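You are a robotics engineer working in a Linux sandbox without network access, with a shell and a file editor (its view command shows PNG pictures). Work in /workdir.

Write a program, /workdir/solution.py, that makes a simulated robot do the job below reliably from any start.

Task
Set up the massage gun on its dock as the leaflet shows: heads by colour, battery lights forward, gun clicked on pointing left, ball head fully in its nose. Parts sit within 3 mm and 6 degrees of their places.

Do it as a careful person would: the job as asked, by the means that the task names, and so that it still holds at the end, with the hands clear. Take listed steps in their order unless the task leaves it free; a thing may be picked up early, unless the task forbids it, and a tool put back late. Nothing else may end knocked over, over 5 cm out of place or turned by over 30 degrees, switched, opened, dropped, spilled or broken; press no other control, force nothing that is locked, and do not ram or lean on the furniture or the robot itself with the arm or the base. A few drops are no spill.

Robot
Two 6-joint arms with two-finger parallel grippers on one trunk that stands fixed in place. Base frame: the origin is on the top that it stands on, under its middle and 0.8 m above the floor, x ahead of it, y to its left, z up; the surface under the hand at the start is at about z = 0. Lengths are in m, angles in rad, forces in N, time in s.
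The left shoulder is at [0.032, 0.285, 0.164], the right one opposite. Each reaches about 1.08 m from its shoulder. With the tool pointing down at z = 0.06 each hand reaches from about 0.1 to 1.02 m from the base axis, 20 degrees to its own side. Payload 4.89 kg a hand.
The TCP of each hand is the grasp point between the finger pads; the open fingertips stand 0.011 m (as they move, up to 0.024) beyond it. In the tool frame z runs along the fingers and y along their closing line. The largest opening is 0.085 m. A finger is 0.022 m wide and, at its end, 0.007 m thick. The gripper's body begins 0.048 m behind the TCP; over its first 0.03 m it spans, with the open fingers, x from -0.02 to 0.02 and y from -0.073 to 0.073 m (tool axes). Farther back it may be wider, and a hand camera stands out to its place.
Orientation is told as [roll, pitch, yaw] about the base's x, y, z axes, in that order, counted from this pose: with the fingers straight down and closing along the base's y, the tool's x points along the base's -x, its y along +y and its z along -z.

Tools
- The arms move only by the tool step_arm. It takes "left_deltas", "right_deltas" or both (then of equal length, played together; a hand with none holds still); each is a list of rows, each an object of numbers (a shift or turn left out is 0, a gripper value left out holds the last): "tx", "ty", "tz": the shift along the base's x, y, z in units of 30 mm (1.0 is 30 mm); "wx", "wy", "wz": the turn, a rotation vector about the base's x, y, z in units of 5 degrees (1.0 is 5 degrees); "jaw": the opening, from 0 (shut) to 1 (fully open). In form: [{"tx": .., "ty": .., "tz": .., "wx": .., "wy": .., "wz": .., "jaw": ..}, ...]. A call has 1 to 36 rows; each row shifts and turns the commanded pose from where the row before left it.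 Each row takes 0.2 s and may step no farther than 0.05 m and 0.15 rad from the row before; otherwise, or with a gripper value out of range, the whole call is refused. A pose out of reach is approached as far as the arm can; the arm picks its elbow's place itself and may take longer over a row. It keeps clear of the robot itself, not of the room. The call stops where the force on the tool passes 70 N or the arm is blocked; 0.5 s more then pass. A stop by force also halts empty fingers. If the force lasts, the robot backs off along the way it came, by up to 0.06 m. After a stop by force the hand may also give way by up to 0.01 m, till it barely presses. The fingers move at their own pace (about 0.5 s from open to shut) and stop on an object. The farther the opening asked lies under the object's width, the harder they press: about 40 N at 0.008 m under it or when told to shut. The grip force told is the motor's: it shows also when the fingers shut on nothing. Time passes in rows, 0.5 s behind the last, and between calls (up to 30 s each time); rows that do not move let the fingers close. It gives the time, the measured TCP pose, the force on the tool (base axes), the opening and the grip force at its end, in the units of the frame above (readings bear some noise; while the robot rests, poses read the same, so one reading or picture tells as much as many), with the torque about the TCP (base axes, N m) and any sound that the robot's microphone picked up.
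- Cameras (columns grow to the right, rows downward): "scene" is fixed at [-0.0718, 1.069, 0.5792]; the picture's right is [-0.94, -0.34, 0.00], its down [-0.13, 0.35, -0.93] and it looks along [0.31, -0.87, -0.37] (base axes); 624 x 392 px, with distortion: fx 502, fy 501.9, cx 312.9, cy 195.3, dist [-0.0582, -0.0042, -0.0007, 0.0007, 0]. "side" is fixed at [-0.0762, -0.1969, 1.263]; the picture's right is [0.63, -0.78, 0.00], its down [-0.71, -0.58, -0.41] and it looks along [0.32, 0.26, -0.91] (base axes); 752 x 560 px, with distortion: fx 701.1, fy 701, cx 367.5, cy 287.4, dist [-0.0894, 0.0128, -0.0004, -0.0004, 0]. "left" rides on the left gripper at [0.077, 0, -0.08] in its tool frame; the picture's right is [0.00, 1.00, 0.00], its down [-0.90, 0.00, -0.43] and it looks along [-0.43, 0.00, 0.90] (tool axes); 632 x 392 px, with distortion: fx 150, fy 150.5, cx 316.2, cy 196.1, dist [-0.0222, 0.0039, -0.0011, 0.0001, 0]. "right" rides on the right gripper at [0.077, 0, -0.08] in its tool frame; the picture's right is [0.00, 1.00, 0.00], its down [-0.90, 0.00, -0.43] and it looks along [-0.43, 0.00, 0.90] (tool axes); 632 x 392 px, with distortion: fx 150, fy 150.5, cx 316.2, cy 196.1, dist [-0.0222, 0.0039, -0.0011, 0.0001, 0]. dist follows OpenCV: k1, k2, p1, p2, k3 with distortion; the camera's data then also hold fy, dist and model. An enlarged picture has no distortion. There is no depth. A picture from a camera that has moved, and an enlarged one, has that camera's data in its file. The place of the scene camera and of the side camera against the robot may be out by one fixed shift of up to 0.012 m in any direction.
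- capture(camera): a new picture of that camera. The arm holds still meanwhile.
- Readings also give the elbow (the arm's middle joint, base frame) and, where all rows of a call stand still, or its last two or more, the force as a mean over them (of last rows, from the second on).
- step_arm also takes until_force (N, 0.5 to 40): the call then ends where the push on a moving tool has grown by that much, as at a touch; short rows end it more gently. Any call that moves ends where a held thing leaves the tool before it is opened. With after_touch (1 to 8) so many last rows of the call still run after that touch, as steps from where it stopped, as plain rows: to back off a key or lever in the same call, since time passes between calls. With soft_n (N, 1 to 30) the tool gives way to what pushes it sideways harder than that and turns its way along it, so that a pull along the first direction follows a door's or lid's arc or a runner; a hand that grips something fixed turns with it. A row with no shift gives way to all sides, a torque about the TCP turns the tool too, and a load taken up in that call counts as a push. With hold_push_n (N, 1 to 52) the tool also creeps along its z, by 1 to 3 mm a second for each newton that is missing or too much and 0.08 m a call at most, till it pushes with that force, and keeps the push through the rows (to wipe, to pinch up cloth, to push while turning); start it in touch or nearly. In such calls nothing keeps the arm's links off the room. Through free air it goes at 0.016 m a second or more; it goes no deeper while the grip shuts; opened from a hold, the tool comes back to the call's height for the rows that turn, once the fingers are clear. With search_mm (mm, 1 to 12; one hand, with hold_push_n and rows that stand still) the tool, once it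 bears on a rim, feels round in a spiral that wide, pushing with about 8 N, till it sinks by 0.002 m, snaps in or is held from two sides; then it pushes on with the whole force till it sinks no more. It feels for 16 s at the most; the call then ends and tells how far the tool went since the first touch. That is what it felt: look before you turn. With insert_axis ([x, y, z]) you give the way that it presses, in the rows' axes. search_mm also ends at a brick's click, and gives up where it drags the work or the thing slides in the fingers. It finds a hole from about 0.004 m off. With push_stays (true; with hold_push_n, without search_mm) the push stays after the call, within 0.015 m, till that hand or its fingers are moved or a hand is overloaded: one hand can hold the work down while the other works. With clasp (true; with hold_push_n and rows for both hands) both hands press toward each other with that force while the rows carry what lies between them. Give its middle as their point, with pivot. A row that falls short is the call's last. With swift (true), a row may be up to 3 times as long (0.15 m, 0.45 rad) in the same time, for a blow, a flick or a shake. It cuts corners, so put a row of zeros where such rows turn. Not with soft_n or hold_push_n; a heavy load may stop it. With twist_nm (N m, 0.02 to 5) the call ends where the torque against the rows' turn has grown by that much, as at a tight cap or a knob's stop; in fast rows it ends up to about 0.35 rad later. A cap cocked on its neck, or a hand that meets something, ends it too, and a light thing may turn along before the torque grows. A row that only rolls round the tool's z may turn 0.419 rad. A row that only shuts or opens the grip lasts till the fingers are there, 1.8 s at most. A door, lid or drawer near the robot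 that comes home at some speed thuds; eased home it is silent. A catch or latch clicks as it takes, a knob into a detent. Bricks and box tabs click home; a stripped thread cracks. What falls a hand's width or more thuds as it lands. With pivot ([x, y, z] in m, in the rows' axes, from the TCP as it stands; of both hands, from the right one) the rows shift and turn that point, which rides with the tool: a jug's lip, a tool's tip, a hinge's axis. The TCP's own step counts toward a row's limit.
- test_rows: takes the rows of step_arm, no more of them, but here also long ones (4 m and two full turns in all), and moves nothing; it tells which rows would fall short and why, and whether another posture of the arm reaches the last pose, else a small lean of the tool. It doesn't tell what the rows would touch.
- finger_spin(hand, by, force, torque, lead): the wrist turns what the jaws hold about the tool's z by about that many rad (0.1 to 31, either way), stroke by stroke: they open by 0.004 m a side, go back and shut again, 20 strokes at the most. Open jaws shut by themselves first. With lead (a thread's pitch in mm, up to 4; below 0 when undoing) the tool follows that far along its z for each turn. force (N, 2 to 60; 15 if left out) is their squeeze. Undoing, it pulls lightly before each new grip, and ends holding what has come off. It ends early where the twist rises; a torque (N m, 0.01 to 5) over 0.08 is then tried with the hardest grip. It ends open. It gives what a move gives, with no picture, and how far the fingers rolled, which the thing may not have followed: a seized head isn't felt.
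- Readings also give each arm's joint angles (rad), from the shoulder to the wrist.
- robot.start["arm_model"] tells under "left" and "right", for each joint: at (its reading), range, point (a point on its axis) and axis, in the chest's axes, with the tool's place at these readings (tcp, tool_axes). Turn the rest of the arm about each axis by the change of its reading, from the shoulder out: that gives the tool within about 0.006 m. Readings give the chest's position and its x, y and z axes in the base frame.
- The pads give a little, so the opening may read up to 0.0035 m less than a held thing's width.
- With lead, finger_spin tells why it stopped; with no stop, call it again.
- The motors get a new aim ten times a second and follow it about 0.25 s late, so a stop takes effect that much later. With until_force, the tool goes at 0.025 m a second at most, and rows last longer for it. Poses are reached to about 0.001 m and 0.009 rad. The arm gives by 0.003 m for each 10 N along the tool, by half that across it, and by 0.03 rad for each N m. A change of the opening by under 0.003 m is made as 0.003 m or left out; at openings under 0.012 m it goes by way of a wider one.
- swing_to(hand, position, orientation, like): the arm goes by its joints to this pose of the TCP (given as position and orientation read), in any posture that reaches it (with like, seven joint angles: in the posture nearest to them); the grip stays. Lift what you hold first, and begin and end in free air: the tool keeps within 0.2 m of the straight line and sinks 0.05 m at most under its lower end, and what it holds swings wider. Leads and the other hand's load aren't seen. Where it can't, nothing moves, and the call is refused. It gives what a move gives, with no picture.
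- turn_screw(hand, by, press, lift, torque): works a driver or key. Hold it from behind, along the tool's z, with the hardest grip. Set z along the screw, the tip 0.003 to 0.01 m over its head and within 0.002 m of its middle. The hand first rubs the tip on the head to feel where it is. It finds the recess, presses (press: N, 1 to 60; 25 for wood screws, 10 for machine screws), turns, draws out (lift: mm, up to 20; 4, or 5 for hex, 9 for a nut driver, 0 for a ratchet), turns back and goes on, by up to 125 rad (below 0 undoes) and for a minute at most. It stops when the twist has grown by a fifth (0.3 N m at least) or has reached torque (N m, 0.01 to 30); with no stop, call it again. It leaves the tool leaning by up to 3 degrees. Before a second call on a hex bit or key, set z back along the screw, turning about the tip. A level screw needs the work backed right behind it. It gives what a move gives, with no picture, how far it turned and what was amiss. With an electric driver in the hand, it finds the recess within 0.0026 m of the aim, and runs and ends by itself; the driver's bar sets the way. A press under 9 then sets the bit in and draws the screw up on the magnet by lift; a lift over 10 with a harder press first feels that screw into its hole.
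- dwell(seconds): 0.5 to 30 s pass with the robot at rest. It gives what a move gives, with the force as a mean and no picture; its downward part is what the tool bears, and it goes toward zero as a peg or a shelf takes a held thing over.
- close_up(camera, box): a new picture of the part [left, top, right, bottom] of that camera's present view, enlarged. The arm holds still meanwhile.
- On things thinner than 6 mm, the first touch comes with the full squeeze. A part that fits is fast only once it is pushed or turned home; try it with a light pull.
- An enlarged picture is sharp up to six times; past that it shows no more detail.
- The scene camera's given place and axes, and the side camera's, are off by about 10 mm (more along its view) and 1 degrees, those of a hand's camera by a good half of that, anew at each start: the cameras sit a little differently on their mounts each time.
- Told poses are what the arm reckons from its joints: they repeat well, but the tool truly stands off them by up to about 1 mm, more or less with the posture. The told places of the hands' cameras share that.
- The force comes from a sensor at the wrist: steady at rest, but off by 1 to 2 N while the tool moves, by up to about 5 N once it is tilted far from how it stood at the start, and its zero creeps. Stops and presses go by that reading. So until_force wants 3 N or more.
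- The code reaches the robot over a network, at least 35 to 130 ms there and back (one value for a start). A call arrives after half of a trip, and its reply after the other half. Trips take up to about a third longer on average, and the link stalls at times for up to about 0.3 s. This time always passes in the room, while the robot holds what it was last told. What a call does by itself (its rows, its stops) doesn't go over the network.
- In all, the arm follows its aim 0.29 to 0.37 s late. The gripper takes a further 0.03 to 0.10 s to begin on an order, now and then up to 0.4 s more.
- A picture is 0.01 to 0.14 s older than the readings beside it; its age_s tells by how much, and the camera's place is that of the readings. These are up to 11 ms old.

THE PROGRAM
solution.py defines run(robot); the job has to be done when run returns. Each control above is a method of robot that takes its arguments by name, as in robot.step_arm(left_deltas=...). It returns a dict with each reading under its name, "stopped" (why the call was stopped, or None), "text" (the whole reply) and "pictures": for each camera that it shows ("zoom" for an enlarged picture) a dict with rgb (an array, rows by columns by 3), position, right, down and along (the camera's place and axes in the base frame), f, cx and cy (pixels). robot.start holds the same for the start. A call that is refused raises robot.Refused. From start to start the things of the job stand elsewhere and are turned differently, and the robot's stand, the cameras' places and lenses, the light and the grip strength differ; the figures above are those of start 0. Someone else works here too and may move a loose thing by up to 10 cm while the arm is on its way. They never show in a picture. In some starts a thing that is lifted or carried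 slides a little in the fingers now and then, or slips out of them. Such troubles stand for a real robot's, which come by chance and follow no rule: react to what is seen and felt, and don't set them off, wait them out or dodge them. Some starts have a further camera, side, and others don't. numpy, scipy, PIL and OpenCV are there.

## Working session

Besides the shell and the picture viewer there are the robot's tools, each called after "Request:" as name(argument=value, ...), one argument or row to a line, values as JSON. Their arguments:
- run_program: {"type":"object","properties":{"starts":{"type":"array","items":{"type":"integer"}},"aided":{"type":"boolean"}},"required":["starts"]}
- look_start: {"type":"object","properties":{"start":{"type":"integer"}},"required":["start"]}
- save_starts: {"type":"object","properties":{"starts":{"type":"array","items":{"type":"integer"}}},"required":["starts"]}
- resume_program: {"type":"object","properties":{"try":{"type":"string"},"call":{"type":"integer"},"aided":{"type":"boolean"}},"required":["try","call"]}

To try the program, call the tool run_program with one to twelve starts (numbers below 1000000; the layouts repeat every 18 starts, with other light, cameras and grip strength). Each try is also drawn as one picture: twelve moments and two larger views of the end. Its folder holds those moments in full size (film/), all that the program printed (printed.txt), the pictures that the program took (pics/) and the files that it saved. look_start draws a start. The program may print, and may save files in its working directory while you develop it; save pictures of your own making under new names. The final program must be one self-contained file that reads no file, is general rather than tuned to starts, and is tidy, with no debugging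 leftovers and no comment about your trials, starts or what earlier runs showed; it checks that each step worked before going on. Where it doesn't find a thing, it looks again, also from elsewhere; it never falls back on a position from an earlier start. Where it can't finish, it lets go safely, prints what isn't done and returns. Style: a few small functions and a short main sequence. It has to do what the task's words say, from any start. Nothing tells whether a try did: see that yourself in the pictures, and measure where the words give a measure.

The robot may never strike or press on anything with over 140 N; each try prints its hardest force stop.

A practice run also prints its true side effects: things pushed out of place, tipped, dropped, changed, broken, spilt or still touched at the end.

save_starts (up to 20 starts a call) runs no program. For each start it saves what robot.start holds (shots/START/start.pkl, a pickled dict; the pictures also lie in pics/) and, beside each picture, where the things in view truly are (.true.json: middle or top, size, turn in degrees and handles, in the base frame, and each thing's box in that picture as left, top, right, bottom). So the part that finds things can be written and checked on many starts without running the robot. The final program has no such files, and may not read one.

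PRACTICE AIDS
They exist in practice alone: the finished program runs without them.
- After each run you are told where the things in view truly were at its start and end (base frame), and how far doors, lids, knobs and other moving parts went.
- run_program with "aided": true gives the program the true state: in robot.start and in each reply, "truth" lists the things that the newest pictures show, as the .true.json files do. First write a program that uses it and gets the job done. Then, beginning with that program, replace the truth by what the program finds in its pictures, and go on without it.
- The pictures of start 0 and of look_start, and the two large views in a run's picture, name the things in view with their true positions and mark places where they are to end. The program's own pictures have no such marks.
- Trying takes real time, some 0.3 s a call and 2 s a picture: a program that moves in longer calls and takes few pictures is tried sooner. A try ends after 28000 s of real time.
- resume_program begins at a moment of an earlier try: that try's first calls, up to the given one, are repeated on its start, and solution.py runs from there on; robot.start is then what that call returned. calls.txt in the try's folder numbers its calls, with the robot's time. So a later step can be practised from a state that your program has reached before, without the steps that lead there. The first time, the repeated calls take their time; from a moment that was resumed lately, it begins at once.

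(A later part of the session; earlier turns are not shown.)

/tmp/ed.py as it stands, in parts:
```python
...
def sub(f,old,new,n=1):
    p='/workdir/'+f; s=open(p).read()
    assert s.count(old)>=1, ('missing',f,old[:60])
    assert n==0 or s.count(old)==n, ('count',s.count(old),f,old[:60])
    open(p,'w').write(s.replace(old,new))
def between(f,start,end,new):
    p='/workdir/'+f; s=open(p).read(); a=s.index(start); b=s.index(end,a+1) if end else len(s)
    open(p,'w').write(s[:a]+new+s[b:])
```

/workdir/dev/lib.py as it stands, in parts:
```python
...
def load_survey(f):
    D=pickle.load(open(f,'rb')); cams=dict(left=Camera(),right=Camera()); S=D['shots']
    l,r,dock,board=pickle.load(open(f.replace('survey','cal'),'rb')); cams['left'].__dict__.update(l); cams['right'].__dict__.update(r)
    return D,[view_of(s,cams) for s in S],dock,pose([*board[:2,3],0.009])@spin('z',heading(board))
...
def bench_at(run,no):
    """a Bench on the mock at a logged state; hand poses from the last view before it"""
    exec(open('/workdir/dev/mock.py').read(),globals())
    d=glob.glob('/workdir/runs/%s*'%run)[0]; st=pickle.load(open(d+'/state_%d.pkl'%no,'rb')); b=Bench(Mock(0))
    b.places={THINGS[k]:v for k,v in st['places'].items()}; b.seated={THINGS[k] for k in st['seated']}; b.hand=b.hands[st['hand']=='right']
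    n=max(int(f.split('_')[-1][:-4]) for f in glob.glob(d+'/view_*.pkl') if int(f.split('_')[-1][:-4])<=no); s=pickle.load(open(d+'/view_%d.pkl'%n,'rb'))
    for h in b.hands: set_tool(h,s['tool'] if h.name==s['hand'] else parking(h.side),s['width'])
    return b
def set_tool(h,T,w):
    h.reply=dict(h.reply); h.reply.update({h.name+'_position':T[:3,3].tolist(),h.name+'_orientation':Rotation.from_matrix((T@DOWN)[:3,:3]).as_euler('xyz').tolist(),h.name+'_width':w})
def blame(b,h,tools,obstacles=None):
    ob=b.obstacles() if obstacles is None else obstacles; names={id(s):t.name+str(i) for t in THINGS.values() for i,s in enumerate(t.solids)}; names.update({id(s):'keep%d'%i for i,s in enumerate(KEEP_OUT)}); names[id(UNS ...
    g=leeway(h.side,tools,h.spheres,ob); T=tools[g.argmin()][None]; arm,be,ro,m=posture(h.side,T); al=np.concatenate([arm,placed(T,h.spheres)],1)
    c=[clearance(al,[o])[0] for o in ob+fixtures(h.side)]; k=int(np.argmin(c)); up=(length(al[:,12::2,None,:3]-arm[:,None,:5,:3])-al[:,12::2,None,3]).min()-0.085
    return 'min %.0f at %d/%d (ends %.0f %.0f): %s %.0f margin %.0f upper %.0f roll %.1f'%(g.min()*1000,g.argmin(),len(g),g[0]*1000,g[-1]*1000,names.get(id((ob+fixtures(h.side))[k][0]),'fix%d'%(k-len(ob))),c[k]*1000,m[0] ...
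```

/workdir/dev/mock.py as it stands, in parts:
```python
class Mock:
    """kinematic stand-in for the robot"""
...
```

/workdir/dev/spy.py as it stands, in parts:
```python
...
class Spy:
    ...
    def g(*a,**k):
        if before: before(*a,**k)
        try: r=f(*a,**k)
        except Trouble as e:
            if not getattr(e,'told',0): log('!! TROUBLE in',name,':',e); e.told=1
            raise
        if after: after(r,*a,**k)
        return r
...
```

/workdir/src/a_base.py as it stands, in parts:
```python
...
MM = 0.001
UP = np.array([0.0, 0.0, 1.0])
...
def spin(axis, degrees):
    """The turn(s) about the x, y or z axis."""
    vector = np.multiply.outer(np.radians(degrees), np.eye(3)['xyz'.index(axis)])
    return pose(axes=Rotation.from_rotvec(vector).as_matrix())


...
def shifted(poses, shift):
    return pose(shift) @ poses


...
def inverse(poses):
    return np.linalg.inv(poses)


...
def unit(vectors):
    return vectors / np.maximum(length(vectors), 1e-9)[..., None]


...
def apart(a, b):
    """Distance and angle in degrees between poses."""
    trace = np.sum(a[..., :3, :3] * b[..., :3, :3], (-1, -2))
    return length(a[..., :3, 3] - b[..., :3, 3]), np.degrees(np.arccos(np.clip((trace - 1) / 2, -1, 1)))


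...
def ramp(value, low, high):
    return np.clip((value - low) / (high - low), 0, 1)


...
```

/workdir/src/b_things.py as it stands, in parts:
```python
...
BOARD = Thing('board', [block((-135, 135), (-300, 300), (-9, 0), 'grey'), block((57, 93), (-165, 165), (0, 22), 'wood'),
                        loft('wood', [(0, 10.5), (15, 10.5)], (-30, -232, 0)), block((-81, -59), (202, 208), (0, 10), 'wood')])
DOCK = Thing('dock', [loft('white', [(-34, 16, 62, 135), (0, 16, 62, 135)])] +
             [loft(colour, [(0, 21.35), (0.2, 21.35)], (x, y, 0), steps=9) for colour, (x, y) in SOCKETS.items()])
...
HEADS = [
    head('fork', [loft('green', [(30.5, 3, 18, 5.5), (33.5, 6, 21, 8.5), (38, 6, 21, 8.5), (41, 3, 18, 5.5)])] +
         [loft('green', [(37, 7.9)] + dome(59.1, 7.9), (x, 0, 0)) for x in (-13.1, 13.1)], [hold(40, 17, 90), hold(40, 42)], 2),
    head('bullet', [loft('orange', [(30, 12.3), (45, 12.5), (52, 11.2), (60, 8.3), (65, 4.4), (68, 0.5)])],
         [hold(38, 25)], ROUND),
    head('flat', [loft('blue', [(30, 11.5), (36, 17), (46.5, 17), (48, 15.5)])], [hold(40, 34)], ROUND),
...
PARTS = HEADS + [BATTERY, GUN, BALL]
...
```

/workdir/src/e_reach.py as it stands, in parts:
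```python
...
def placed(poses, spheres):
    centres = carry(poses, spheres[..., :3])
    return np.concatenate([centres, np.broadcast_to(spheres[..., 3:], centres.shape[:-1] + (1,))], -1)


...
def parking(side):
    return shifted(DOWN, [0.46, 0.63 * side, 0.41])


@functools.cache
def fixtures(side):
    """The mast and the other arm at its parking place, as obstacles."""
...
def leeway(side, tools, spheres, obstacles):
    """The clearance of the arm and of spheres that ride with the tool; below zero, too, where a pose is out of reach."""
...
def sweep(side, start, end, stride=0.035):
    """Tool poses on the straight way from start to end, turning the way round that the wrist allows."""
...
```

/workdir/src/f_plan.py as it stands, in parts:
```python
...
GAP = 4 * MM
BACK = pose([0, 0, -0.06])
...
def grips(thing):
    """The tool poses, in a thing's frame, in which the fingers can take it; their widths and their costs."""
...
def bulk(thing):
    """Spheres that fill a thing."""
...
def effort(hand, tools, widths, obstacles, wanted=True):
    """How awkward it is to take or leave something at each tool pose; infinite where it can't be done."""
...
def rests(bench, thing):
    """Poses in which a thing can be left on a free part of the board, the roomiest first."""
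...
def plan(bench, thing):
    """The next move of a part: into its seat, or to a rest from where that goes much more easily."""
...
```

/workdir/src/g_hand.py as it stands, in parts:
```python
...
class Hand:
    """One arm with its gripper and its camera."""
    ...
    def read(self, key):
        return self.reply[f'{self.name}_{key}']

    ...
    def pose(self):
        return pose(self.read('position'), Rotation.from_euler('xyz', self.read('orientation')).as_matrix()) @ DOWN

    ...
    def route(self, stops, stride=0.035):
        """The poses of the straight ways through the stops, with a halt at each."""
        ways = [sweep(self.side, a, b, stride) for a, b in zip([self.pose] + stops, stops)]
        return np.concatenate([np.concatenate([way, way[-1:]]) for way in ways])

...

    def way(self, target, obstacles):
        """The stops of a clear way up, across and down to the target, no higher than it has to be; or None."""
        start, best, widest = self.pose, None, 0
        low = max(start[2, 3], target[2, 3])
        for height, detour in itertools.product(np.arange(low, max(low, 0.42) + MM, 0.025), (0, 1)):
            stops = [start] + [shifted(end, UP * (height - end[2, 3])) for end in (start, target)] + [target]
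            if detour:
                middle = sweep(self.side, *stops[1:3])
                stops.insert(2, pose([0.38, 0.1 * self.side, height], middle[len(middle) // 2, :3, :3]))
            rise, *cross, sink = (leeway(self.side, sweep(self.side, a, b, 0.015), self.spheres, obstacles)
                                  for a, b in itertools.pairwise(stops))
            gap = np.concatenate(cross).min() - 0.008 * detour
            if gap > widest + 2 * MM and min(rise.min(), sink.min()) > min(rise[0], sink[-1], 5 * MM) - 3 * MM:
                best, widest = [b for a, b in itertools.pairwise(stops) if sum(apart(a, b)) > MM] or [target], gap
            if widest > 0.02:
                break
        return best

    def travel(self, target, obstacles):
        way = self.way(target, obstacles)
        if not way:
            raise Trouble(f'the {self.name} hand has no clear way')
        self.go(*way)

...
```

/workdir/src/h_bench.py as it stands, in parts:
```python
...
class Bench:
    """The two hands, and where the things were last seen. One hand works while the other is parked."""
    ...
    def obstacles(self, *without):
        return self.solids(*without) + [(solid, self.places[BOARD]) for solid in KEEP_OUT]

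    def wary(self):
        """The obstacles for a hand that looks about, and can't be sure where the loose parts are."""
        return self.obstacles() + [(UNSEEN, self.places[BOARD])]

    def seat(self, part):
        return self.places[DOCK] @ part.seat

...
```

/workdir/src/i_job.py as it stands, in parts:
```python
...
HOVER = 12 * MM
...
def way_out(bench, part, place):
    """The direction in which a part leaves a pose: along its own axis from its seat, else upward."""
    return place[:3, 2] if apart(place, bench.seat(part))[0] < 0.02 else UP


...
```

```bash
cd /workdir && cat dev/spy.py dev/lib.py dev/brief.py dev/resume.py dev/ed.py dev/mock.py dev/tplan.py dev/build.sh; ls
```

```text
# ======== development wrapper
import pickle,time,traceback
_run=run
_N={t:('battery pack' if t is BATTERY else 'massage gun' if t is GUN else t.name.replace(' head',' massage head')) for t in PARTS}; _N[DOCK]='charging dock'
_S=dict(calls=0,truth={},bench=None,t0=time.time(),views=[],clock=0); _log=open('log.txt','w',buffering=1)
def log(*a): print('[%d %.0fs]'%(_S['calls'],time.time()-_S['t0']),*a,file=_log)
def r1(v): return np.round(v,1).tolist()
def err(th,place):
    tr=_S['truth'].get(_N.get(th))
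    if not tr: return ''
    dy=(heading(place)+(-90 if th is DOCK else 0)-tr['yaw']+180/th.fold)%(360/th.fold)-180/th.fold
    return 'err %s tilt %.1f/%d%s'%(r1((th.centre(place)-tr['centre'])*1000),angle(place[:3,2],UP),tr['tilt'],'' if th.fold==ROUND else ' dyaw %.1f'%dy)
class Spy:
    def __init__(s,robot): s.r=robot; s.start=robot.start; s.Refused=robot.Refused
    def step_arm(s,**k):
        r=s.r.step_arm(**k); _S['calls']+=1; h='left' if 'left_deltas' in k else 'right'
        if r['stopped'] and 'changed by as mu' not in r['stopped'] or r.get('heard'): log('   reply',h,str(r['stopped'])[:70],r.get('heard'),'F',r[h+'_contact_force'],'at',r[h+'_position'],'w',r[h+'_width'])
        return r
    def close_up(s,**k):
        r=s.r.close_up(**k); _S['calls']+=1
        for t in r.get('truth',[]): _S['truth'][t['name']]=t
        return r
def wrap(owner,name,after=None,before=None):
    f=globals()[name] if owner is None else getattr(owner,name)
    def g(*a,**k):
        if before: before(*a,**k)
        try: r=f(*a,**k)
        except Trouble as e:
            if not getattr(e,'told',0): log('!! TROUBLE in',name,':',e); e.told=1
            raise
        if after: after(r,*a,**k)
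        return r
    if owner is None: globals()[name]=g
    else: setattr(owner,name,g)
def state(b): return dict(places={t.name:p for t,p in b.places.items()},seated=[t.name for t in b.seated],clicked=b.clicked,hand=b.hand.name,cams=[dict(h.camera.__dict__) for h in b.hands],traces={t.name:p for t,p in b.traces.items()})
def keep(b): pickle.dump(state(b),open('state_%d.pkl'%_S['calls'],'wb'))
def _snap(v,h,c,r):
    v.no=_S['calls']
    pickle.dump(dict(hand=h.name,png=cv2.imencode('.png',_S['pic']['rgb'])[1],pic={k:x for k,x in _S['pic'].items() if k!='rgb'},tool=h.pose,width=h.read('width'),target=c,cam=dict(h.camera.__dict__),truth=dict(_S['truth']),state=state(_S['bench'])),open('view_%d.pkl'%v.no,'wb'))
wrap(View,'__init__',lambda r,v,p,*a:_S.update(pic=p))
wrap(Hand,'snap',_snap)
wrap(Bench,'__init__',lambda r,b,robot:_S.update(bench=b))
wrap(Fit,'__init__',lambda r,f,*a,**k:_S.update(fit=f,fits=(_S.get('fits',[])+[f])[-2:]))
wrap(Bench,'confirm',lambda r,b,th,views,*a,**k:log('  confirm',th.name,r,[v.no for v in views],'share %.2f vis %d'%(_S['fit'].share,_S['fit'].visible),err(th,_S['fit'].place)))
wrap(Bench,'review',lambda r,b,views:r and log('  REVIEW: gone',[t.name for t in PARTS if t not in b.places],[v.no for v in views]))
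wrap(Bench,'search',before=lambda b,w:log('search',w.name))
wrap(None,'find',lambda f,th,views,*a:log('  find',th.name,len(views),f and 'merit %.2f %s at %s'%(f.merit,err(th,f.place),th.centre(f.place).round(3).tolist())))
wrap(None,'calibrate',lambda r,c,*a:log('calibrate',r1(c.error[:3]*1000),np.degrees(c.error[3:]).round(2).tolist(),r is not None and err(DOCK,r)))
def _mv(b,p,m):
    A,B=m.start@m.grasp,m.goal@m.grasp; keep(b)
    log('== MOVE',p.name,m.hand.name,'cost %.1f w %.0f lean %.0f/%.0f'%(m.cost,m.width*1000,angle(A[:3,2],-UP),angle(B[:3,2],-UP)),'from',p.centre(m.start).round(3).tolist(),'to',p.centre(m.goal).round(3).tolist(),'cam',r1(B[:3,0]))
wrap(None,'transfer',before=_mv)
wrap(None,'pick',lambda r,b,p,m:log('  picked w',m.hand.read('width'),'grip',m.hand.read('gripper_force')))
def _g(g,b,p,m,old):
    d=inverse(m.grasp)@g; e=inverse(g)@m.grasp; o=(inverse(g)@np.r_[0,0,0,1]-inverse(m.grasp)@np.r_[0,0,0,1])[:3]
    log('  gauge [%d]'%_S['calls'],'shares',[round(float(f.share),2) for f in _S['fits']],'vis %d'%_S['fit'].visible,'tip shift',r1(o*1000),'rot',r1(np.degrees(Rotation.from_matrix(e[:3,:3]).as_rotvec())),err(p,m.hand.pose@inverse(g)))
wrap(None,'gauge',_g)
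wrap(Hand,'feel',lambda r,h,t,f,*a:log('  feel short %.1f'%(r*1000),'off',r1((h.pose[:3,3]-t[:3,3])*1000),'F',h.read('contact_force')))
def _ins(r,b,parts):
    for p in parts:
        if p in b.places and p in PARTS:
            d=inverse(b.seat(p))@b.places[p]; tr=_S['truth'].get(_N[p],{})
            log('  inspected',p.name,'seated' if p in b.seated else 'NOT SEATED',r1((p.centre(b.places[p])-p.centre(b.seat(p)))*1000),'tilt %.1f yaw %.1f'%(angle(d[:3,2],UP),(heading(d)+180/p.fold)%(360/p.fold)-180/p.fold),'| true',tr.get('centre'),tr.get('yaw'),tr.get('tilt'),r1((inverse(b.places[GUN]@inverse(GUN.seat)@BALL.seat)@b.places[p])[:3,3]*1000) if p is BALL else '')
    keep(b)
wrap(None,'inspect',_ins)
wrap(None,'press_gun',lambda r,b:log('  pressed, clicked',b.clicked),lambda b:(keep(b),log('== PRESS')))
for _n in ('put','aim','advance','survey','find_board','make_room','set_down'): wrap(None,_n)
def run(robot):
    if globals().get('RESUME'):
        def find_board(b):
            st=RESUME; T={t.name:t for t in PARTS+[DOCK,BOARD]}
            b.places={T[k]:np.array(v) for k,v in st['places'].items()}; b.seated={T[k] for k in st['seated']}; b.clicked=st['clicked']; b.hand=b.hands[st['hand']=='right']
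            b.traces={T[k]:np.array(v) for k,v in st['traces'].items()}
            for h,c in zip(b.hands,st['cams']): h.camera.error=np.array(c['error']); h.camera.gains=np.float32(c['gains'])
        globals().update(find_board=find_board,survey=lambda b,h:[])
    try: _run(Spy(robot))
    except Exception: log(traceback.format_exc()); raise
    log('END')
import sys,pickle,glob,time
sys.path.insert(0,'/workdir/dev')
exec(''.join(open(f).read() for f in sorted(glob.glob('/workdir/src/*.py'))))
from montage import grid
np.set_printoptions(suppress=True,linewidth=170,precision=4)
def tool_of(pos,ori): return pose(pos,Rotation.from_euler('xyz',ori).as_matrix())@DOWN
def overlay(view,items,others=(),scale=1):
    im=(view.raw[...,::-1]*255).astype(np.uint8).copy()
    if scale!=1: im=cv2.resize(im,None,fx=scale,fy=scale,interpolation=cv2.INTER_CUBIC)
    for solids,place in items:
        m=Match(solids,place,view,others,0.8)
        if not len(m.points): continue
        uv=(view.project(carry(place,m.points))+0.5)*scale-0.5; ok=(m.strength>0.25)&(abs(m.misfit(place))<0.6+0.6/m.scale)
        for p,o in zip(uv,ok): cv2.circle(im,tuple((p*16).astype(int)),14,(255,255,0) if o else (0,0,255),-1,cv2.LINE_AA,4)
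    return im
NAMES={t:('battery pack' if t is BATTERY else 'massage gun' if t is GUN else t.name.replace(' head',' massage head')) for t in PARTS}
def view_of(s,cams):
    sp=gripper(s['width']); p=s['pic']; C=s['tool']@LENS
    ray=C[:3,:3]@[(316-p['cx'])/p['f'],(194-p['cy'])/p['f'],1]; tgt=s.get('target',C[:3,3]+ray*(0.03-C[2,3])/ray[2])
    return View(p,cams[s['hand']],tgt,placed(s['tool'],sp[sp[:,2]>-0.09]))
def true_place(t,thing):
    """pose from truth (yaw,tilt) is ambiguous when tilted; gives centre only"""
    return np.array(t['centre'])
def load_survey(f):
    D=pickle.load(open(f,'rb')); cams=dict(left=Camera(),right=Camera()); S=D['shots']
    l,r,dock,board=pickle.load(open(f.replace('survey','cal'),'rb')); cams['left'].__dict__.update(l); cams['right'].__dict__.update(r)
    return D,[view_of(s,cams) for s in S],dock,pose([*board[:2,3],0.009])@spin('z',heading(board))
def true_pose(th,tr):
    """for gun and battery: upright, or gun on its left side"""
    if th is GUN and tr['tilt']>45: R=spin('z',tr['yaw'])@spin('x',float(__import__('os').environ.get('SG',1))*86)
    else: R=spin('z',tr['yaw'])
    return shifted(R,np.array(tr['centre'])-th.centre(R))
def search_points(dock,board,step=6):
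    pts=carry(board,np.mgrid[-200:170:step,-420:420:step,0:110:step].reshape(3,-1).T*MM)
    others=[(s,dock) for s in DOCK.solids[:1]]+[(BOARD.solids[1],board)]
    return pts[np.all([s.distance(carry(inverse(p),pts))>0.006 for s,p in others],0)],others
THINGS={t.name:t for t in PARTS+[DOCK,BOARD]}; NAMES[DOCK]='charging dock'
def replay(run,no):
    """view, places, truth of a logged picture"""
    s=pickle.load(open(glob.glob('/workdir/runs/%s*/view_%d.pkl'%(run,no))[0],'rb')); cam=Camera(); cam.__dict__.update(s['cam'])
    s['pic']['rgb']=cv2.imdecode(s['png'],1); v=view_of(s,{s['hand']:cam}); v.s=s
    v.places={THINGS[k]:p for k,p in s['state']['places'].items()}; v.truth={t:s['truth'].get(n) for t,n in NAMES.items()}
    return v
def solids_of(places,*without): return [(s,p) for t,p in places.items() if t not in without for s in t.solids]
def bench_at(run,no):
    """a Bench on the mock at a logged state; hand poses from the last view before it"""
    exec(open('/workdir/dev/mock.py').read(),globals())
    d=glob.glob('/workdir/runs/%s*'%run)[0]; st=pickle.load(open(d+'/state_%d.pkl'%no,'rb')); b=Bench(Mock(0))
    b.places={THINGS[k]:v for k,v in st['places'].items()}; b.seated={THINGS[k] for k in st['seated']}; b.hand=b.hands[st['hand']=='right']
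    n=max(int(f.split('_')[-1][:-4]) for f in glob.glob(d+'/view_*.pkl') if int(f.split('_')[-1][:-4])<=no); s=pickle.load(open(d+'/view_%d.pkl'%n,'rb'))
    for h in b.hands: set_tool(h,s['tool'] if h.name==s['hand'] else parking(h.side),s['width'])
    return b
def set_tool(h,T,w):
    h.reply=dict(h.reply); h.reply.update({h.name+'_position':T[:3,3].tolist(),h.name+'_orientation':Rotation.from_matrix((T@DOWN)[:3,:3]).as_euler('xyz').tolist(),h.name+'_width':w})
def blame(b,h,tools,obstacles=None):
    ob=b.obstacles() if obstacles is None else obstacles; names={id(s):t.name+str(i) for t in THINGS.values() for i,s in enumerate(t.solids)}; names.update({id(s):'keep%d'%i for i,s in enumerate(KEEP_OUT)}); names[id(UNSEEN)]='unseen'
    g=leeway(h.side,tools,h.spheres,ob); T=tools[g.argmin()][None]; arm,be,ro,m=posture(h.side,T); al=np.concatenate([arm,placed(T,h.spheres)],1)
    c=[clearance(al,[o])[0] for o in ob+fixtures(h.side)]; k=int(np.argmin(c)); up=(length(al[:,12::2,None,:3]-arm[:,None,:5,:3])-al[:,12::2,None,3]).min()-0.085
    return 'min %.0f at %d/%d (ends %.0f %.0f): %s %.0f margin %.0f upper %.0f roll %.1f'%(g.min()*1000,g.argmin(),len(g),g[0]*1000,g[-1]*1000,names.get(id((ob+fixtures(h.side))[k][0]),'fix%d'%(k-len(ob))),c[k]*1000,m[0]*1000,up*1000,ro[0])
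# usage: brief.py RUN [starts]: the notable lines of the logs
import sys,glob,re,numpy as np
for f in sorted(glob.glob('/workdir/runs/%s_start*/log.txt'%sys.argv[1])):
    if sys.argv[2:] and f.split('start')[1].split('/')[0] not in sys.argv[2:]: continue
    L=open(f).read().split('\n'); print('##',f.split('/')[3],L[-2][:40]); last=None; n=0; part=''
    for l in L:
        l=re.sub(r' \d+s\]',']',l); l=re.sub(r' +',' ',l); show=False
        if 'MOVE' in l:
            p=l.split('MOVE ')[1].split(' cost')[0]; show=p.split()[0]==part.split()[0] if part else False; part=p
            show|=float(l.split('cost ')[1].split()[0])>12
        m=re.search(r'err (\[[^\]]*\])',l); e=np.linalg.norm(eval(m.group(1))) if m else 0
        if 'gauge' in l: show=e>2.2 or np.linalg.norm(eval(re.search(r'tip shift (\[[^\]]*\])',l).group(1)))>3.5
        if 'confirm' in l: show=e>3 or 'False' in l
        if ' find ' in l: show=e>3 or 'merit' not in l or float(l.split('merit ')[1].split()[0])<0.56
        if 'feel short' in l: show=float(l.split('short ')[1].split()[0])>8.5
        if any(k in l for k in ('TROUBLE','REVIEW','search','NOT SEATED','Error','File ','clicked False')) or 'reply' in l and 'snap' not in l: show=True
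        if show:
            key=re.sub(r'^\[\d+\]','',l)
            if key==last or key in (globals().get('seen') or ()): n+=1; continue
            seen=[last,key]; last=key; print('  ',l[:175], '' if 'MOVE' in l or ' find' in l or 'confirm' in l or 'insp' in l else '<'+part[:6]+'>')
    if n: print('   (%d repeats)'%n)
# usage: python3 dev/resume.py RUN CALL [extra]  -> builds solution.py that starts from the logged state
import sys,pickle,glob,subprocess,numpy as np
st=pickle.load(open(glob.glob('/workdir/runs/%s*/state_%s.pkl'%(sys.argv[1],sys.argv[2]))[0],'rb'))
def plain(x): return {k:plain(v) for k,v in x.items()} if isinstance(x,dict) else [plain(v) for v in x] if isinstance(x,list) else x.tolist() if isinstance(x,np.ndarray) else x
open('/tmp/resume_state.py','w').write('\nRESUME=%r\n'%plain(st))
subprocess.run(['/workdir/dev/build.sh','dev/spy.py','/tmp/resume_state.py']+sys.argv[3:])
import sys
def sub(f,old,new,n=1):
    p='/workdir/'+f; s=open(p).read()
    assert s.count(old)>=1, ('missing',f,old[:60])
    assert n==0 or s.count(old)==n, ('count',s.count(old),f,old[:60])
    open(p,'w').write(s.replace(old,new))
def between(f,start,end,new):
    p='/workdir/'+f; s=open(p).read(); a=s.index(start); b=s.index(end,a+1) if end else len(s)
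    open(p,'w').write(s[:a]+new+s[b:])
class Mock:
    """kinematic stand-in for the robot"""
    class Refused(Exception): pass
    def __init__(s,n):
        import json
        s.start=pickle.load(open(f'/workdir/shots/{n}/start.pkl','rb')); th={}
        for f in glob.glob(f'/workdir/shots/{n}/pics/*.true.json'):
            for t in json.load(open(f))['things']: th[t['name']]=t
        s.start['truth']=list(th.values()); s.r=dict(s.start); s.clock=0
    def step_arm(s,left_deltas=(),right_deltas=(),**k):
        for h,rows in(('left',left_deltas),('right',right_deltas)):
            T=tool_of(s.r[h+'_position'],s.r[h+'_orientation']); s.r=dict(s.r); assert len(rows)<=36
            for row in rows:
                d=np.array([row.get(k,0) for k in('tx','ty','tz')])*0.03; w=np.radians([row.get(k,0)*5 for k in('wx','wy','wz')])
                assert length(d)<=0.05 and length(w)<=0.15,(d,w)
                T=pose(T[:3,3]+d,Rotation.from_rotvec(w).as_matrix()@T[:3,:3]); s.clock+=0.2
                if 'jaw' in row: s.r[h+'_width']=row['jaw']*0.085
            s.r[h+'_position']=T[:3,3].tolist(); s.r[h+'_orientation']=Rotation.from_matrix((T@DOWN)[:3,:3]).as_euler('xyz').tolist()
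        s.clock+=0.5
        return s.r
    def close_up(s,camera,box):
        C=tool_of(s.r[camera+'_position'],s.r[camera+'_orientation'])@LENS; k=632/(box[2]-box[0])
        return dict(truth=[],pictures=dict(zoom=dict(rgb=np.zeros((389,632,3),np.uint8),position=C[:3,3],right=C[:3,0],down=C[:3,1],along=C[:3,2],f=150*k,cx=(316-box[0])*k,cy=(196-box[1])*k)))
exec(open('/workdir/dev/lib.py').read()); exec(open('/workdir/dev/mock.py').read())
for th in PARTS: t=time.time(); print(th.name,len(grips(th)[0]),len(bulk(th)),round(time.time()-t,1),end='; ')
print()
for f in sorted(glob.glob('/workdir/runs/%s*/found.pkl'%sys.argv[1])):
    D,V,dock,board=load_survey(f.replace('found','survey')); F=pickle.load(open(f,'rb')); print(f[14:26])
    F['ball head']=F['ball head']@spin('z',np.degrees(np.arctan2(F['ball head'][2,1],F['ball head'][2,0]))); b=Bench(Mock(0)); b.places={BOARD:board,DOCK:dock,**{t:F[t.name] for t in PARTS}}
    for th in PARTS:
        for k in range(3):
            t=time.time(); m=plan(b,th)
            if m.hand is None: print('  ',th.name,'NO PLAN'); break
            A,B=m.start@m.grasp,m.goal@m.grasp; seat=apart(m.goal,b.seat(th))[0]<1e-6
            g=[leeway(m.hand.side,T[None],gripper(m.width+2*GAP,m.width),b.obstacles(th))[0]*1000 for T in(A,B)]
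            print('  %-13s %-5s cost %.1f w %.0f lean %.0f/%.0f gap %.1f/%.1f'%(th.name,m.hand.name,m.cost,m.width*1000,angle(A[:3,2],-UP),angle(B[:3,2],-UP),*g),'tip',(carry(m.grasp,fingertip(m.width)*UP[None])[0]*1000).round().astype(int),'cam',B[:3,0].round(1),'' if seat else 'REST %s'%th.centre(m.goal).round(2),'%.1fs'%(time.time()-t))
            b.places[th]=m.goal; b.hand=m.hand
            if seat: break
        b.places[th]=b.seat(th)
#!/bin/sh
# usage: dev/build.sh [extra dev files appended]
cd /workdir && cat src/*.py "$@" | python3 -c "import sys; open('solution.py','w').write(sys.stdin.read().rstrip()+'\n')" && python3 -c "import ast;ast.parse(open('solution.py').read())" && wc -l solution.py
dev
pics
runs
shots
solution.py
src
start0
view
```

```bash
cd /workdir && cp -r src /tmp/src_020 && cat > /tmp/e1.py <<'EOF'
exec(open('/workdir/dev/ed.py').read())
between('src/g_hand.py','    def way(self, target, obstacles):','    def travel(','''    def exits(self, end, obstacles):
        """The poses straight up, back and inward from a pose that bring the hand no closer to anything: cost, gap, pose."""
        lines, spheres = unit(np.array([UP, -end[:3, 2], hub(self.side, 0.45) - end[:3, 3]])), self.spheres
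        poses = shifted(end, lines[:, None] * np.arange(0, 0.37, 0.015)[:, None])
        gaps = np.array([leeway(self.side, line, spheres, obstacles) for line in poses])
        clear = np.minimum.accumulate(gaps, 1) > min(gaps[0, 0], 5 * MM) - 3 * MM
        lowest = (placed(poses, spheres)[..., 2] - spheres[:, 3]).min(-1)
        costs = apart(poses, end)[0] * [[1], [1.5], [2]] + ramp(lowest, 0.125, 0) / 2
        clear[1:, 0], clear[:, np.arange(25) % 3 > 0] = False, False
        return list(zip(costs[clear], gaps[clear], poses[clear]))

    def way(self, target, obstacles):
        """The stops of a clear way to the target: out into the open, across and in again; or None."""
        start, best, widest = self.pose, None, 0
        choices = itertools.product(self.exits(start, obstacles), self.exits(target, obstacles), (0, 0.3))
        for (_, gap_a, a), (_, gap_b, b), detour in sorted(choices, key=lambda c: c[0][0] + c[1][0] + c[2]):
            if min(gap_a, gap_b) > widest + 2 * MM:
                turns = sweep(self.side, a, b)[:, :3, :3]
                stops = [a] + [pose(hub(self.side, max(a[2, 3], b[2, 3])), turns[len(turns) // 2])] * bool(detour) + [b]
                crossing = np.concatenate([sweep(self.side, *leg, 0.015) for leg in itertools.pairwise(stops)])
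                gap = min(gap_a, leeway(self.side, crossing, self.spheres, obstacles).min())
                if gap > widest + 2 * MM:
                    legs = itertools.pairwise([start, *stops, target])
                    best, widest = [stop for before, stop in legs if sum(apart(before, stop)) > MM] or [target], gap
            if widest > 0.02:
                break
        return best

''')
sub('src/e_reach.py','''@functools.cache
def fixtures(side):''','''def hub(side, height):
    """A point where the hand can take almost any attitude."""
    return np.array([0.38, 0.1 * side, height])


@functools.cache
def fixtures(side):''')
EOF
python3 /tmp/e1.py; ls runs/016*/found.pkl | wc -l
cat > dev/tway.py <<'EOF'
# stress test of Hand.way with random feasible moves
exec(open('/workdir/dev/lib.py').read()); exec(open('/workdir/dev/mock.py').read())
rng=np.random.default_rng(int(sys.argv[1])); N=0; bad=0; T=0; worst=0; stops=[]
def tryway(b,h,A,w,load,B,ob,tag):
    global N,bad,T,worst
    set_tool(h,A,w); h.load=load; t=time.time(); way=h.way(B,ob); dt=time.time()-t; T+=dt; worst=max(worst,dt); N+=1
    if way is None:
        bad+=1; print('  NO WAY',tag,h.name,A[:3,3].round(3),B[:3,3].round(3),'%.1fs'%dt,'|',blame(b,h,A[None],ob),'|',blame(b,h,B[None],ob))
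    else:
        stops.append(len(way)); g=leeway(h.side,h.route(way,0.01),h.spheres,ob)
        if g.min()<min(g[0],g[-1],0.005)-0.004: print('  TIGHT',tag,blame(b,h,h.route(way,0.01),ob))
    h.load=np.zeros((0,4))
for f in sorted(glob.glob('/workdir/runs/016*/found.pkl'))[int(sys.argv[1])%2::2]:
    D,V,dock,board=load_survey(f.replace('found','survey')); F=pickle.load(open(f,'rb')); print(f[14:26],flush=True)
    F['ball head']=F['ball head']@spin('z',np.degrees(np.arctan2(F['ball head'][2,1],F['ball head'][2,0]))); b=Bench(Mock(0)); b.places={BOARD:board,DOCK:dock,**{t:F[t.name] for t in PARTS}}
    for th in PARTS:
        G,W,C=grips(th); ob=b.obstacles(th); none=np.zeros((0,4))
        for h in b.hands:
            ends=[b.places[th]@th.alike[rng.integers(len(th.alike))],b.seat(th)@th.alike[rng.integers(len(th.alike))],rests(b,th)[rng.integers(30)]]
            E=[effort(h,e@G,W,ob) for e in ends]
            for i,j in ((0,1),(2,1),(0,2)):
                ok=np.flatnonzero(np.isfinite(E[i]+E[j]))
                if not len(ok): continue
                k=rng.choice(ok); g,w=G[k],W[k]; old=b.places.pop(th); tag='%s %d%d cost %.0f'%(th.name,i,j,E[i][k]+E[j][k])
                lift=lambda e:shifted(e,way_out(b,th,e)*(th.depth+HOVER))@g
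                tryway(b,h,lift(ends[i]),w,placed(inverse(g),bulk(th)),lift(ends[j]),b.obstacles(),tag+' carry')
                b.places[th]=ends[i]; tryway(b,h,parking(h.side),w+2*GAP,none,ends[i]@g@BACK,b.obstacles(),tag+' go')
                b.places[th]=ends[j]; tryway(b,h,ends[j]@g@BACK,w+2*GAP,none,parking(h.side),b.wary(),tag+' park')
                b.places[th]=old
        b.places[th]=b.seat(th)
print(N,'ways',bad,'failed; mean %.2fs worst %.1fs stops %.2f'%(T/N,worst,np.mean(stops)))
EOF
(timeout 550 python3 dev/tway.py 0 > /tmp/w0.txt 2>&1 &) ; timeout 550 python3 dev/tway.py 1 > /tmp/w1.txt 2>&1; sleep 5; cut -c1-330 /tmp/w0.txt /tmp/w1.txt | tail -60
```

```text
7
016_start188
016_start191
016_start193
016_start197
016_start189
016_start192
016_start196
246 ways 0 failed; mean 0.08s worst 0.8s stops 2.33
```

```bash
cd /workdir && sleep 20; cat /tmp/w0.txt | cut -c1-330; ls runs | tr '\n' ' '
```

```text
016_start188
016_start191
016_start193
016_start197
294 ways 0 failed; mean 0.08s worst 0.6s stops 2.32
002_start4 003_start15 005_start4 006_start4 007_start4 008_start4 009_start4 010_start4 011_start4 012_start4 013_start108 013_start114 014_start4 015_start110 015_start113 015_start114 015_start117 015_start119 015_start123 016_start188 016_start189 016_start191 016_start192 016_start193 016_start196 016_start197 017_start4 018_start4 019_start4 020_start200 020_start203 020_start206 020_start207 020_start209 020_start210 020_start214 020_start215 
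```

```bash
cd /workdir && cat > /tmp/t1.py <<'EOF'
exec(open('/workdir/dev/lib.py').read())
for run,no,th in (('020_start203',107,HEADS[1]),('020_start214',227,None),('020_start203',291,None)):
    try: b=bench_at(run,no)
    except Exception as e: print(run,no,e); continue
    th=th or [p for p in PARTS if p not in b.seated][0]
    if th not in b.places: print(th.name,'unknown'); continue
    m=plan(b,th); h=m.hand
    if h is not b.hand: print('park',b.hand.way(parking(b.hand.side),b.wary()) is not None)
    set_tool(h,h.pose,m.width+2*GAP); t=time.time(); w=h.way(m.start@m.grasp@BACK,b.obstacles()); print(run,no,th.name,h.name,w and [s[:3,3].round(3) for s in w],time.time()-t)
EOF
python3 /tmp/t1.py; grep -h "spiked" runs/020*/log.txt | grep -v MOVE | cut -c1-170
```

```text
020_start203 107 bullet head right [array([0.305, 0.086, 0.129]), array([0.296, 0.108, 0.09 ])] 0.06898808479309082
020_start214 227 gun right [array([0.331, 0.215, 0.15 ]), array([0.331, 0.215, 0.105])] 0.05907154083251953
020_start203 291 bullet head right [array([0.349, 0.08 , 0.143]), array([0.349, 0.08 , 0.098])] 0.054013967514038086
[46 198s]   find spiked head 22 merit 0.84 err [0.1, -0.6, -0.9] tilt 0.0/0 dyaw 1.5 at [0.395, -0.024, 0.04]
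[109 440s]   confirm spiked head True [109] share 0.87 vis 129 err [-0.1, -1.7, -0.9] tilt 0.0/0 dyaw 1.3
[125 482s]   confirm spiked head True [123, 125] share 0.81 vis 270 err [-0.4, -1.2, -1.6] tilt 0.1/0 dyaw 1.0
[125 482s]   inspected spiked head seated [0.5, -0.4, -0.5] tilt 0.0 yaw 1.1 | true [0.237, -0.152, 0.053] -90.0 0 
[276 965s]   confirm spiked head True [272, 274, 276] share 0.66 vis 388 err [0.1, -0.8, -1.5] tilt 0.1/0 dyaw -0.6
[276 965s]   inspected spiked head seated [0.4, -0.4, -1.1] tilt 0.0 yaw -0.7 | true [0.237, -0.152, 0.053] -90.0 0 
[45 186s]   find spiked head 22 merit 0.78 err [0.0, -0.7, -1.0] tilt 0.0/0 dyaw 2.8 at [0.395, -0.074, 0.04]
[143 509s]   confirm spiked head True [143] share 0.89 vis 130 err [0.1, -1.4, -1.0] tilt 0.0/0 dyaw 3.0
[163 558s]   confirm spiked head True [161, 163] share 0.77 vis 264 err [0.2, -2.3, -1.5] tilt 0.1/0 dyaw 2.9
[163 558s]   inspected spiked head seated [0.4, -0.9, -0.4] tilt 0.0 yaw -0.1 | true [0.236, -0.202, 0.053] -93.0 0 
[297 999s]   confirm spiked head True [293, 295, 297] share 0.75 vis 411 err [0.1, -2.4, -1.8] tilt 0.1/0 dyaw 1.7
[297 999s]   inspected spiked head seated [0.5, -0.5, -0.4] tilt 0.0 yaw -1.4 | true [0.236, -0.202, 0.053] -93.0 0 
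[365 1213s]   confirm spiked head True [361, 363, 365] share 0.62 vis 312 err [1.4, -1.8, -0.5] tilt 0.2/0 dyaw -1.3
[365 1214s]   inspected spiked head seated [0.6, -0.2, -0.3] tilt 0.0 yaw -4.3 | true [0.236, -0.202, 0.053] -93.0 0 
[46 177s]   find spiked head 22 merit 0.75 err [0.2, 0.3, -0.5] tilt 0.0/0 dyaw 0.1 at [0.395, -0.023, 0.041]
[116 467s]   confirm spiked head True [116] share 0.85 vis 136 err [0.6, 0.3, -0.5] tilt 0.0/0 dyaw -0.3
[133 512s]   confirm spiked head True [131, 133] share 0.85 vis 271 err [0.5, -0.9, -0.8] tilt 0.1/0 dyaw -0.8
[133 512s]   inspected spiked head seated [0.1, -0.5, -0.5] tilt 0.1 yaw 0.3 | true [0.236, -0.152, 0.053] -89.0 0 
[259 928s]   confirm spiked head True [255, 257, 259] share 0.53 vis 384 err [-0.6, 0.4, -1.5] tilt 0.1/0 dyaw 0.7
[259 929s]   inspected spiked head seated [0.1, -0.7, -1.2] tilt 0.1 yaw 1.7 | true [0.236, -0.152, 0.053] -89.0 0 
[337 1183s]   confirm spiked head True [333, 335, 337] share 0.50 vis 390 err [-0.7, 1.4, -1.5] tilt 0.1/0 dyaw 1.9
[337 1183s]   inspected spiked head seated [0.1, -0.4, -1.3] tilt 0.0 yaw 3.1 | true [0.236, -0.152, 0.053] -89.0 0 
[46 198s]   find spiked head 22 merit 0.84 err [0.2, 0.4, -0.7] tilt 0.0/0 dyaw 1.5 at [0.395, -0.023, 0.04]
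[122 471s]   confirm spiked head True [122] share 0.87 vis 132 err [-0.4, 1.1, -0.8] tilt 0.0/0 dyaw 1.4
[140 510s]   confirm spiked head True [138, 140] share 0.80 vis 260 err [-0.4, 1.4, -2.1] tilt 0.1/0 dyaw 2.1
[140 510s]   inspected spiked head seated [0.0, 0.3, -0.9] tilt 0.0 yaw 0.2 | true [0.236, -0.152, 0.053] -92.0 0 
[336 1122s]   confirm spiked head True [332, 334, 336] share 0.67 vis 417 err [-0.1, 0.3, -1.3] tilt 0.1/0 dyaw 1.5
[336 1123s]   inspected spiked head seated [0.0, 0.2, -0.7] tilt 0.0 yaw -0.5 | true [0.236, -0.152, 0.053] -92.0 0 
[48 186s]   find spiked head 22 merit 0.77 err [-0.1, 0.8, -0.5] tilt 0.0/0 dyaw 1.3 at [0.395, -0.022, 0.041]
[118 472s]   confirm spiked head True [118] share 0.82 vis 137 err [0.3, 1.0, -0.5] tilt 0.0/0 dyaw 1.0
[138 521s]   confirm spiked head True [136, 138] share 0.81 vis 272 err [1.2, -0.3, -1.1] tilt 0.1/0 dyaw 1.3
[138 521s]   inspected spiked head seated [-0.1, -0.3, -0.6] tilt 0.0 yaw 0.4 | true [0.236, -0.152, 0.053] -91.0 0 
[262 961s]   confirm spiked head True [258, 260, 262] share 0.67 vis 413 err [-0.2, 0.2, -1.7] tilt 0.0/0 dyaw 1.7
[262 961s]   inspected spiked head seated [-0.2, -0.4, -1.1] tilt 0.0 yaw 0.6 | true [0.236, -0.152, 0.053] -91.0 0 
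[45 142s]   find spiked head 22 merit 0.70 err [-0.5, 0.7, -1.3] tilt 0.0/0 dyaw 1.4 at [0.394, -0.122, 0.04]
[110 387s]   confirm spiked head True [110] share 0.86 vis 131 err [1.1, 0.7, -1.3] tilt 0.0/0 dyaw 1.3
[127 430s]   confirm spiked head True [125, 127] share 0.85 vis 265 err [0.5, 1.1, -1.6] tilt 0.1/0 dyaw 1.2
[127 430s]   inspected spiked head seated [-0.1, -0.1, -0.4] tilt 0.0 yaw 0.2 | true [0.236, -0.252, 0.053] -163.0 0 
[296 954s]   confirm spiked head True [292, 294, 296] share 0.68 vis 387 err [0.2, 0.7, -1.8] tilt 0.1/0 dyaw 2.9
[296 954s]   inspected spiked head seated [-0.1, -0.4, -0.6] tilt 0.0 yaw 2.0 | true [0.236, -0.252, 0.053] -163.0 0 
[48 184s]   find spiked head 22 merit 0.86 err [-0.1, 0.2, -1.0] tilt 0.0/0 dyaw 1.2 at [0.395, 0.027, 0.04]
[121 470s]   confirm spiked head True [121] share 0.86 vis 132 err [-0.5, 0.0, -1.1] tilt 0.0/0 dyaw 1.6
[139 518s]   confirm spiked head True [137, 139] share 0.83 vis 262 err [-0.8, -0.5, -1.0] tilt 0.2/0 dyaw 1.6
[139 518s]   inspected spiked head seated [0.5, -0.4, -0.6] tilt 0.0 yaw -0.4 | true [0.237, -0.102, 0.053] -92.0 0 
[244 839s]   confirm spiked head True [240, 242, 244] share 0.79 vis 402 err [-1.0, -0.7, -1.6] tilt 0.2/0 dyaw -0.2
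[244 839s]   inspected spiked head seated [0.4, -0.3, -0.8] tilt 0.0 yaw -2.3 | true [0.237, -0.102, 0.053] -92.0 0 
[309 1078s]   confirm spiked head True [305, 307, 309] share 0.66 vis 374 err [0.2, -0.7, -1.1] tilt 0.1/0 dyaw -1.4
[309 1079s]   inspected spiked head seated [0.6, -0.4, -1.1] tilt 0.0 yaw -3.4 | true [0.237, -0.102, 0.053] -92.0 0 
[46 157s]   find spiked head 22 merit 0.77 err [0.4, -0.4, -1.0] tilt 0.0/0 dyaw 0.6 at [0.395, -0.023, 0.04]
[133 469s]   confirm spiked head True [133] share 0.85 vis 134 err [0.8, -1.6, -1.0] tilt 0.0/0 dyaw 0.5
[151 513s]   confirm spiked head True [149, 151] share 0.74 vis 275 err [-0.0, -0.7, -2.3] tilt 0.0/0 dyaw 2.9
[151 513s]   inspected spiked head NOT SEATED [-0.5, 0.2, -0.9] tilt 0.0 yaw -5.1 | true [0.236, -0.152, 0.053] -98.0 0 
[154 519s]   confirm spiked head True [154] share 0.57 vis 132 err [0.3, -0.5, -2.2] tilt 0.0/0 dyaw 2.8
[172 562s]   confirm spiked head True [170, 172] share 0.76 vis 273 err [0.3, -0.8, -2.0] tilt 0.0/0 dyaw 2.7
[172 562s]   inspected spiked head seated [-0.1, 0.1, -0.9] tilt 0.0 yaw -0.3 | true [0.236, -0.152, 0.053] -93.0 0 
[298 963s]   confirm spiked head True [294, 296, 298] share 0.69 vis 360 err [-0.0, -0.7, -1.3] tilt 0.1/0 dyaw 0.3
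[298 963s]   inspected spiked head seated [-0.1, -0.0, -0.7] tilt 0.0 yaw -2.8 | true [0.236, -0.152, 0.053] -93.0 0 
```

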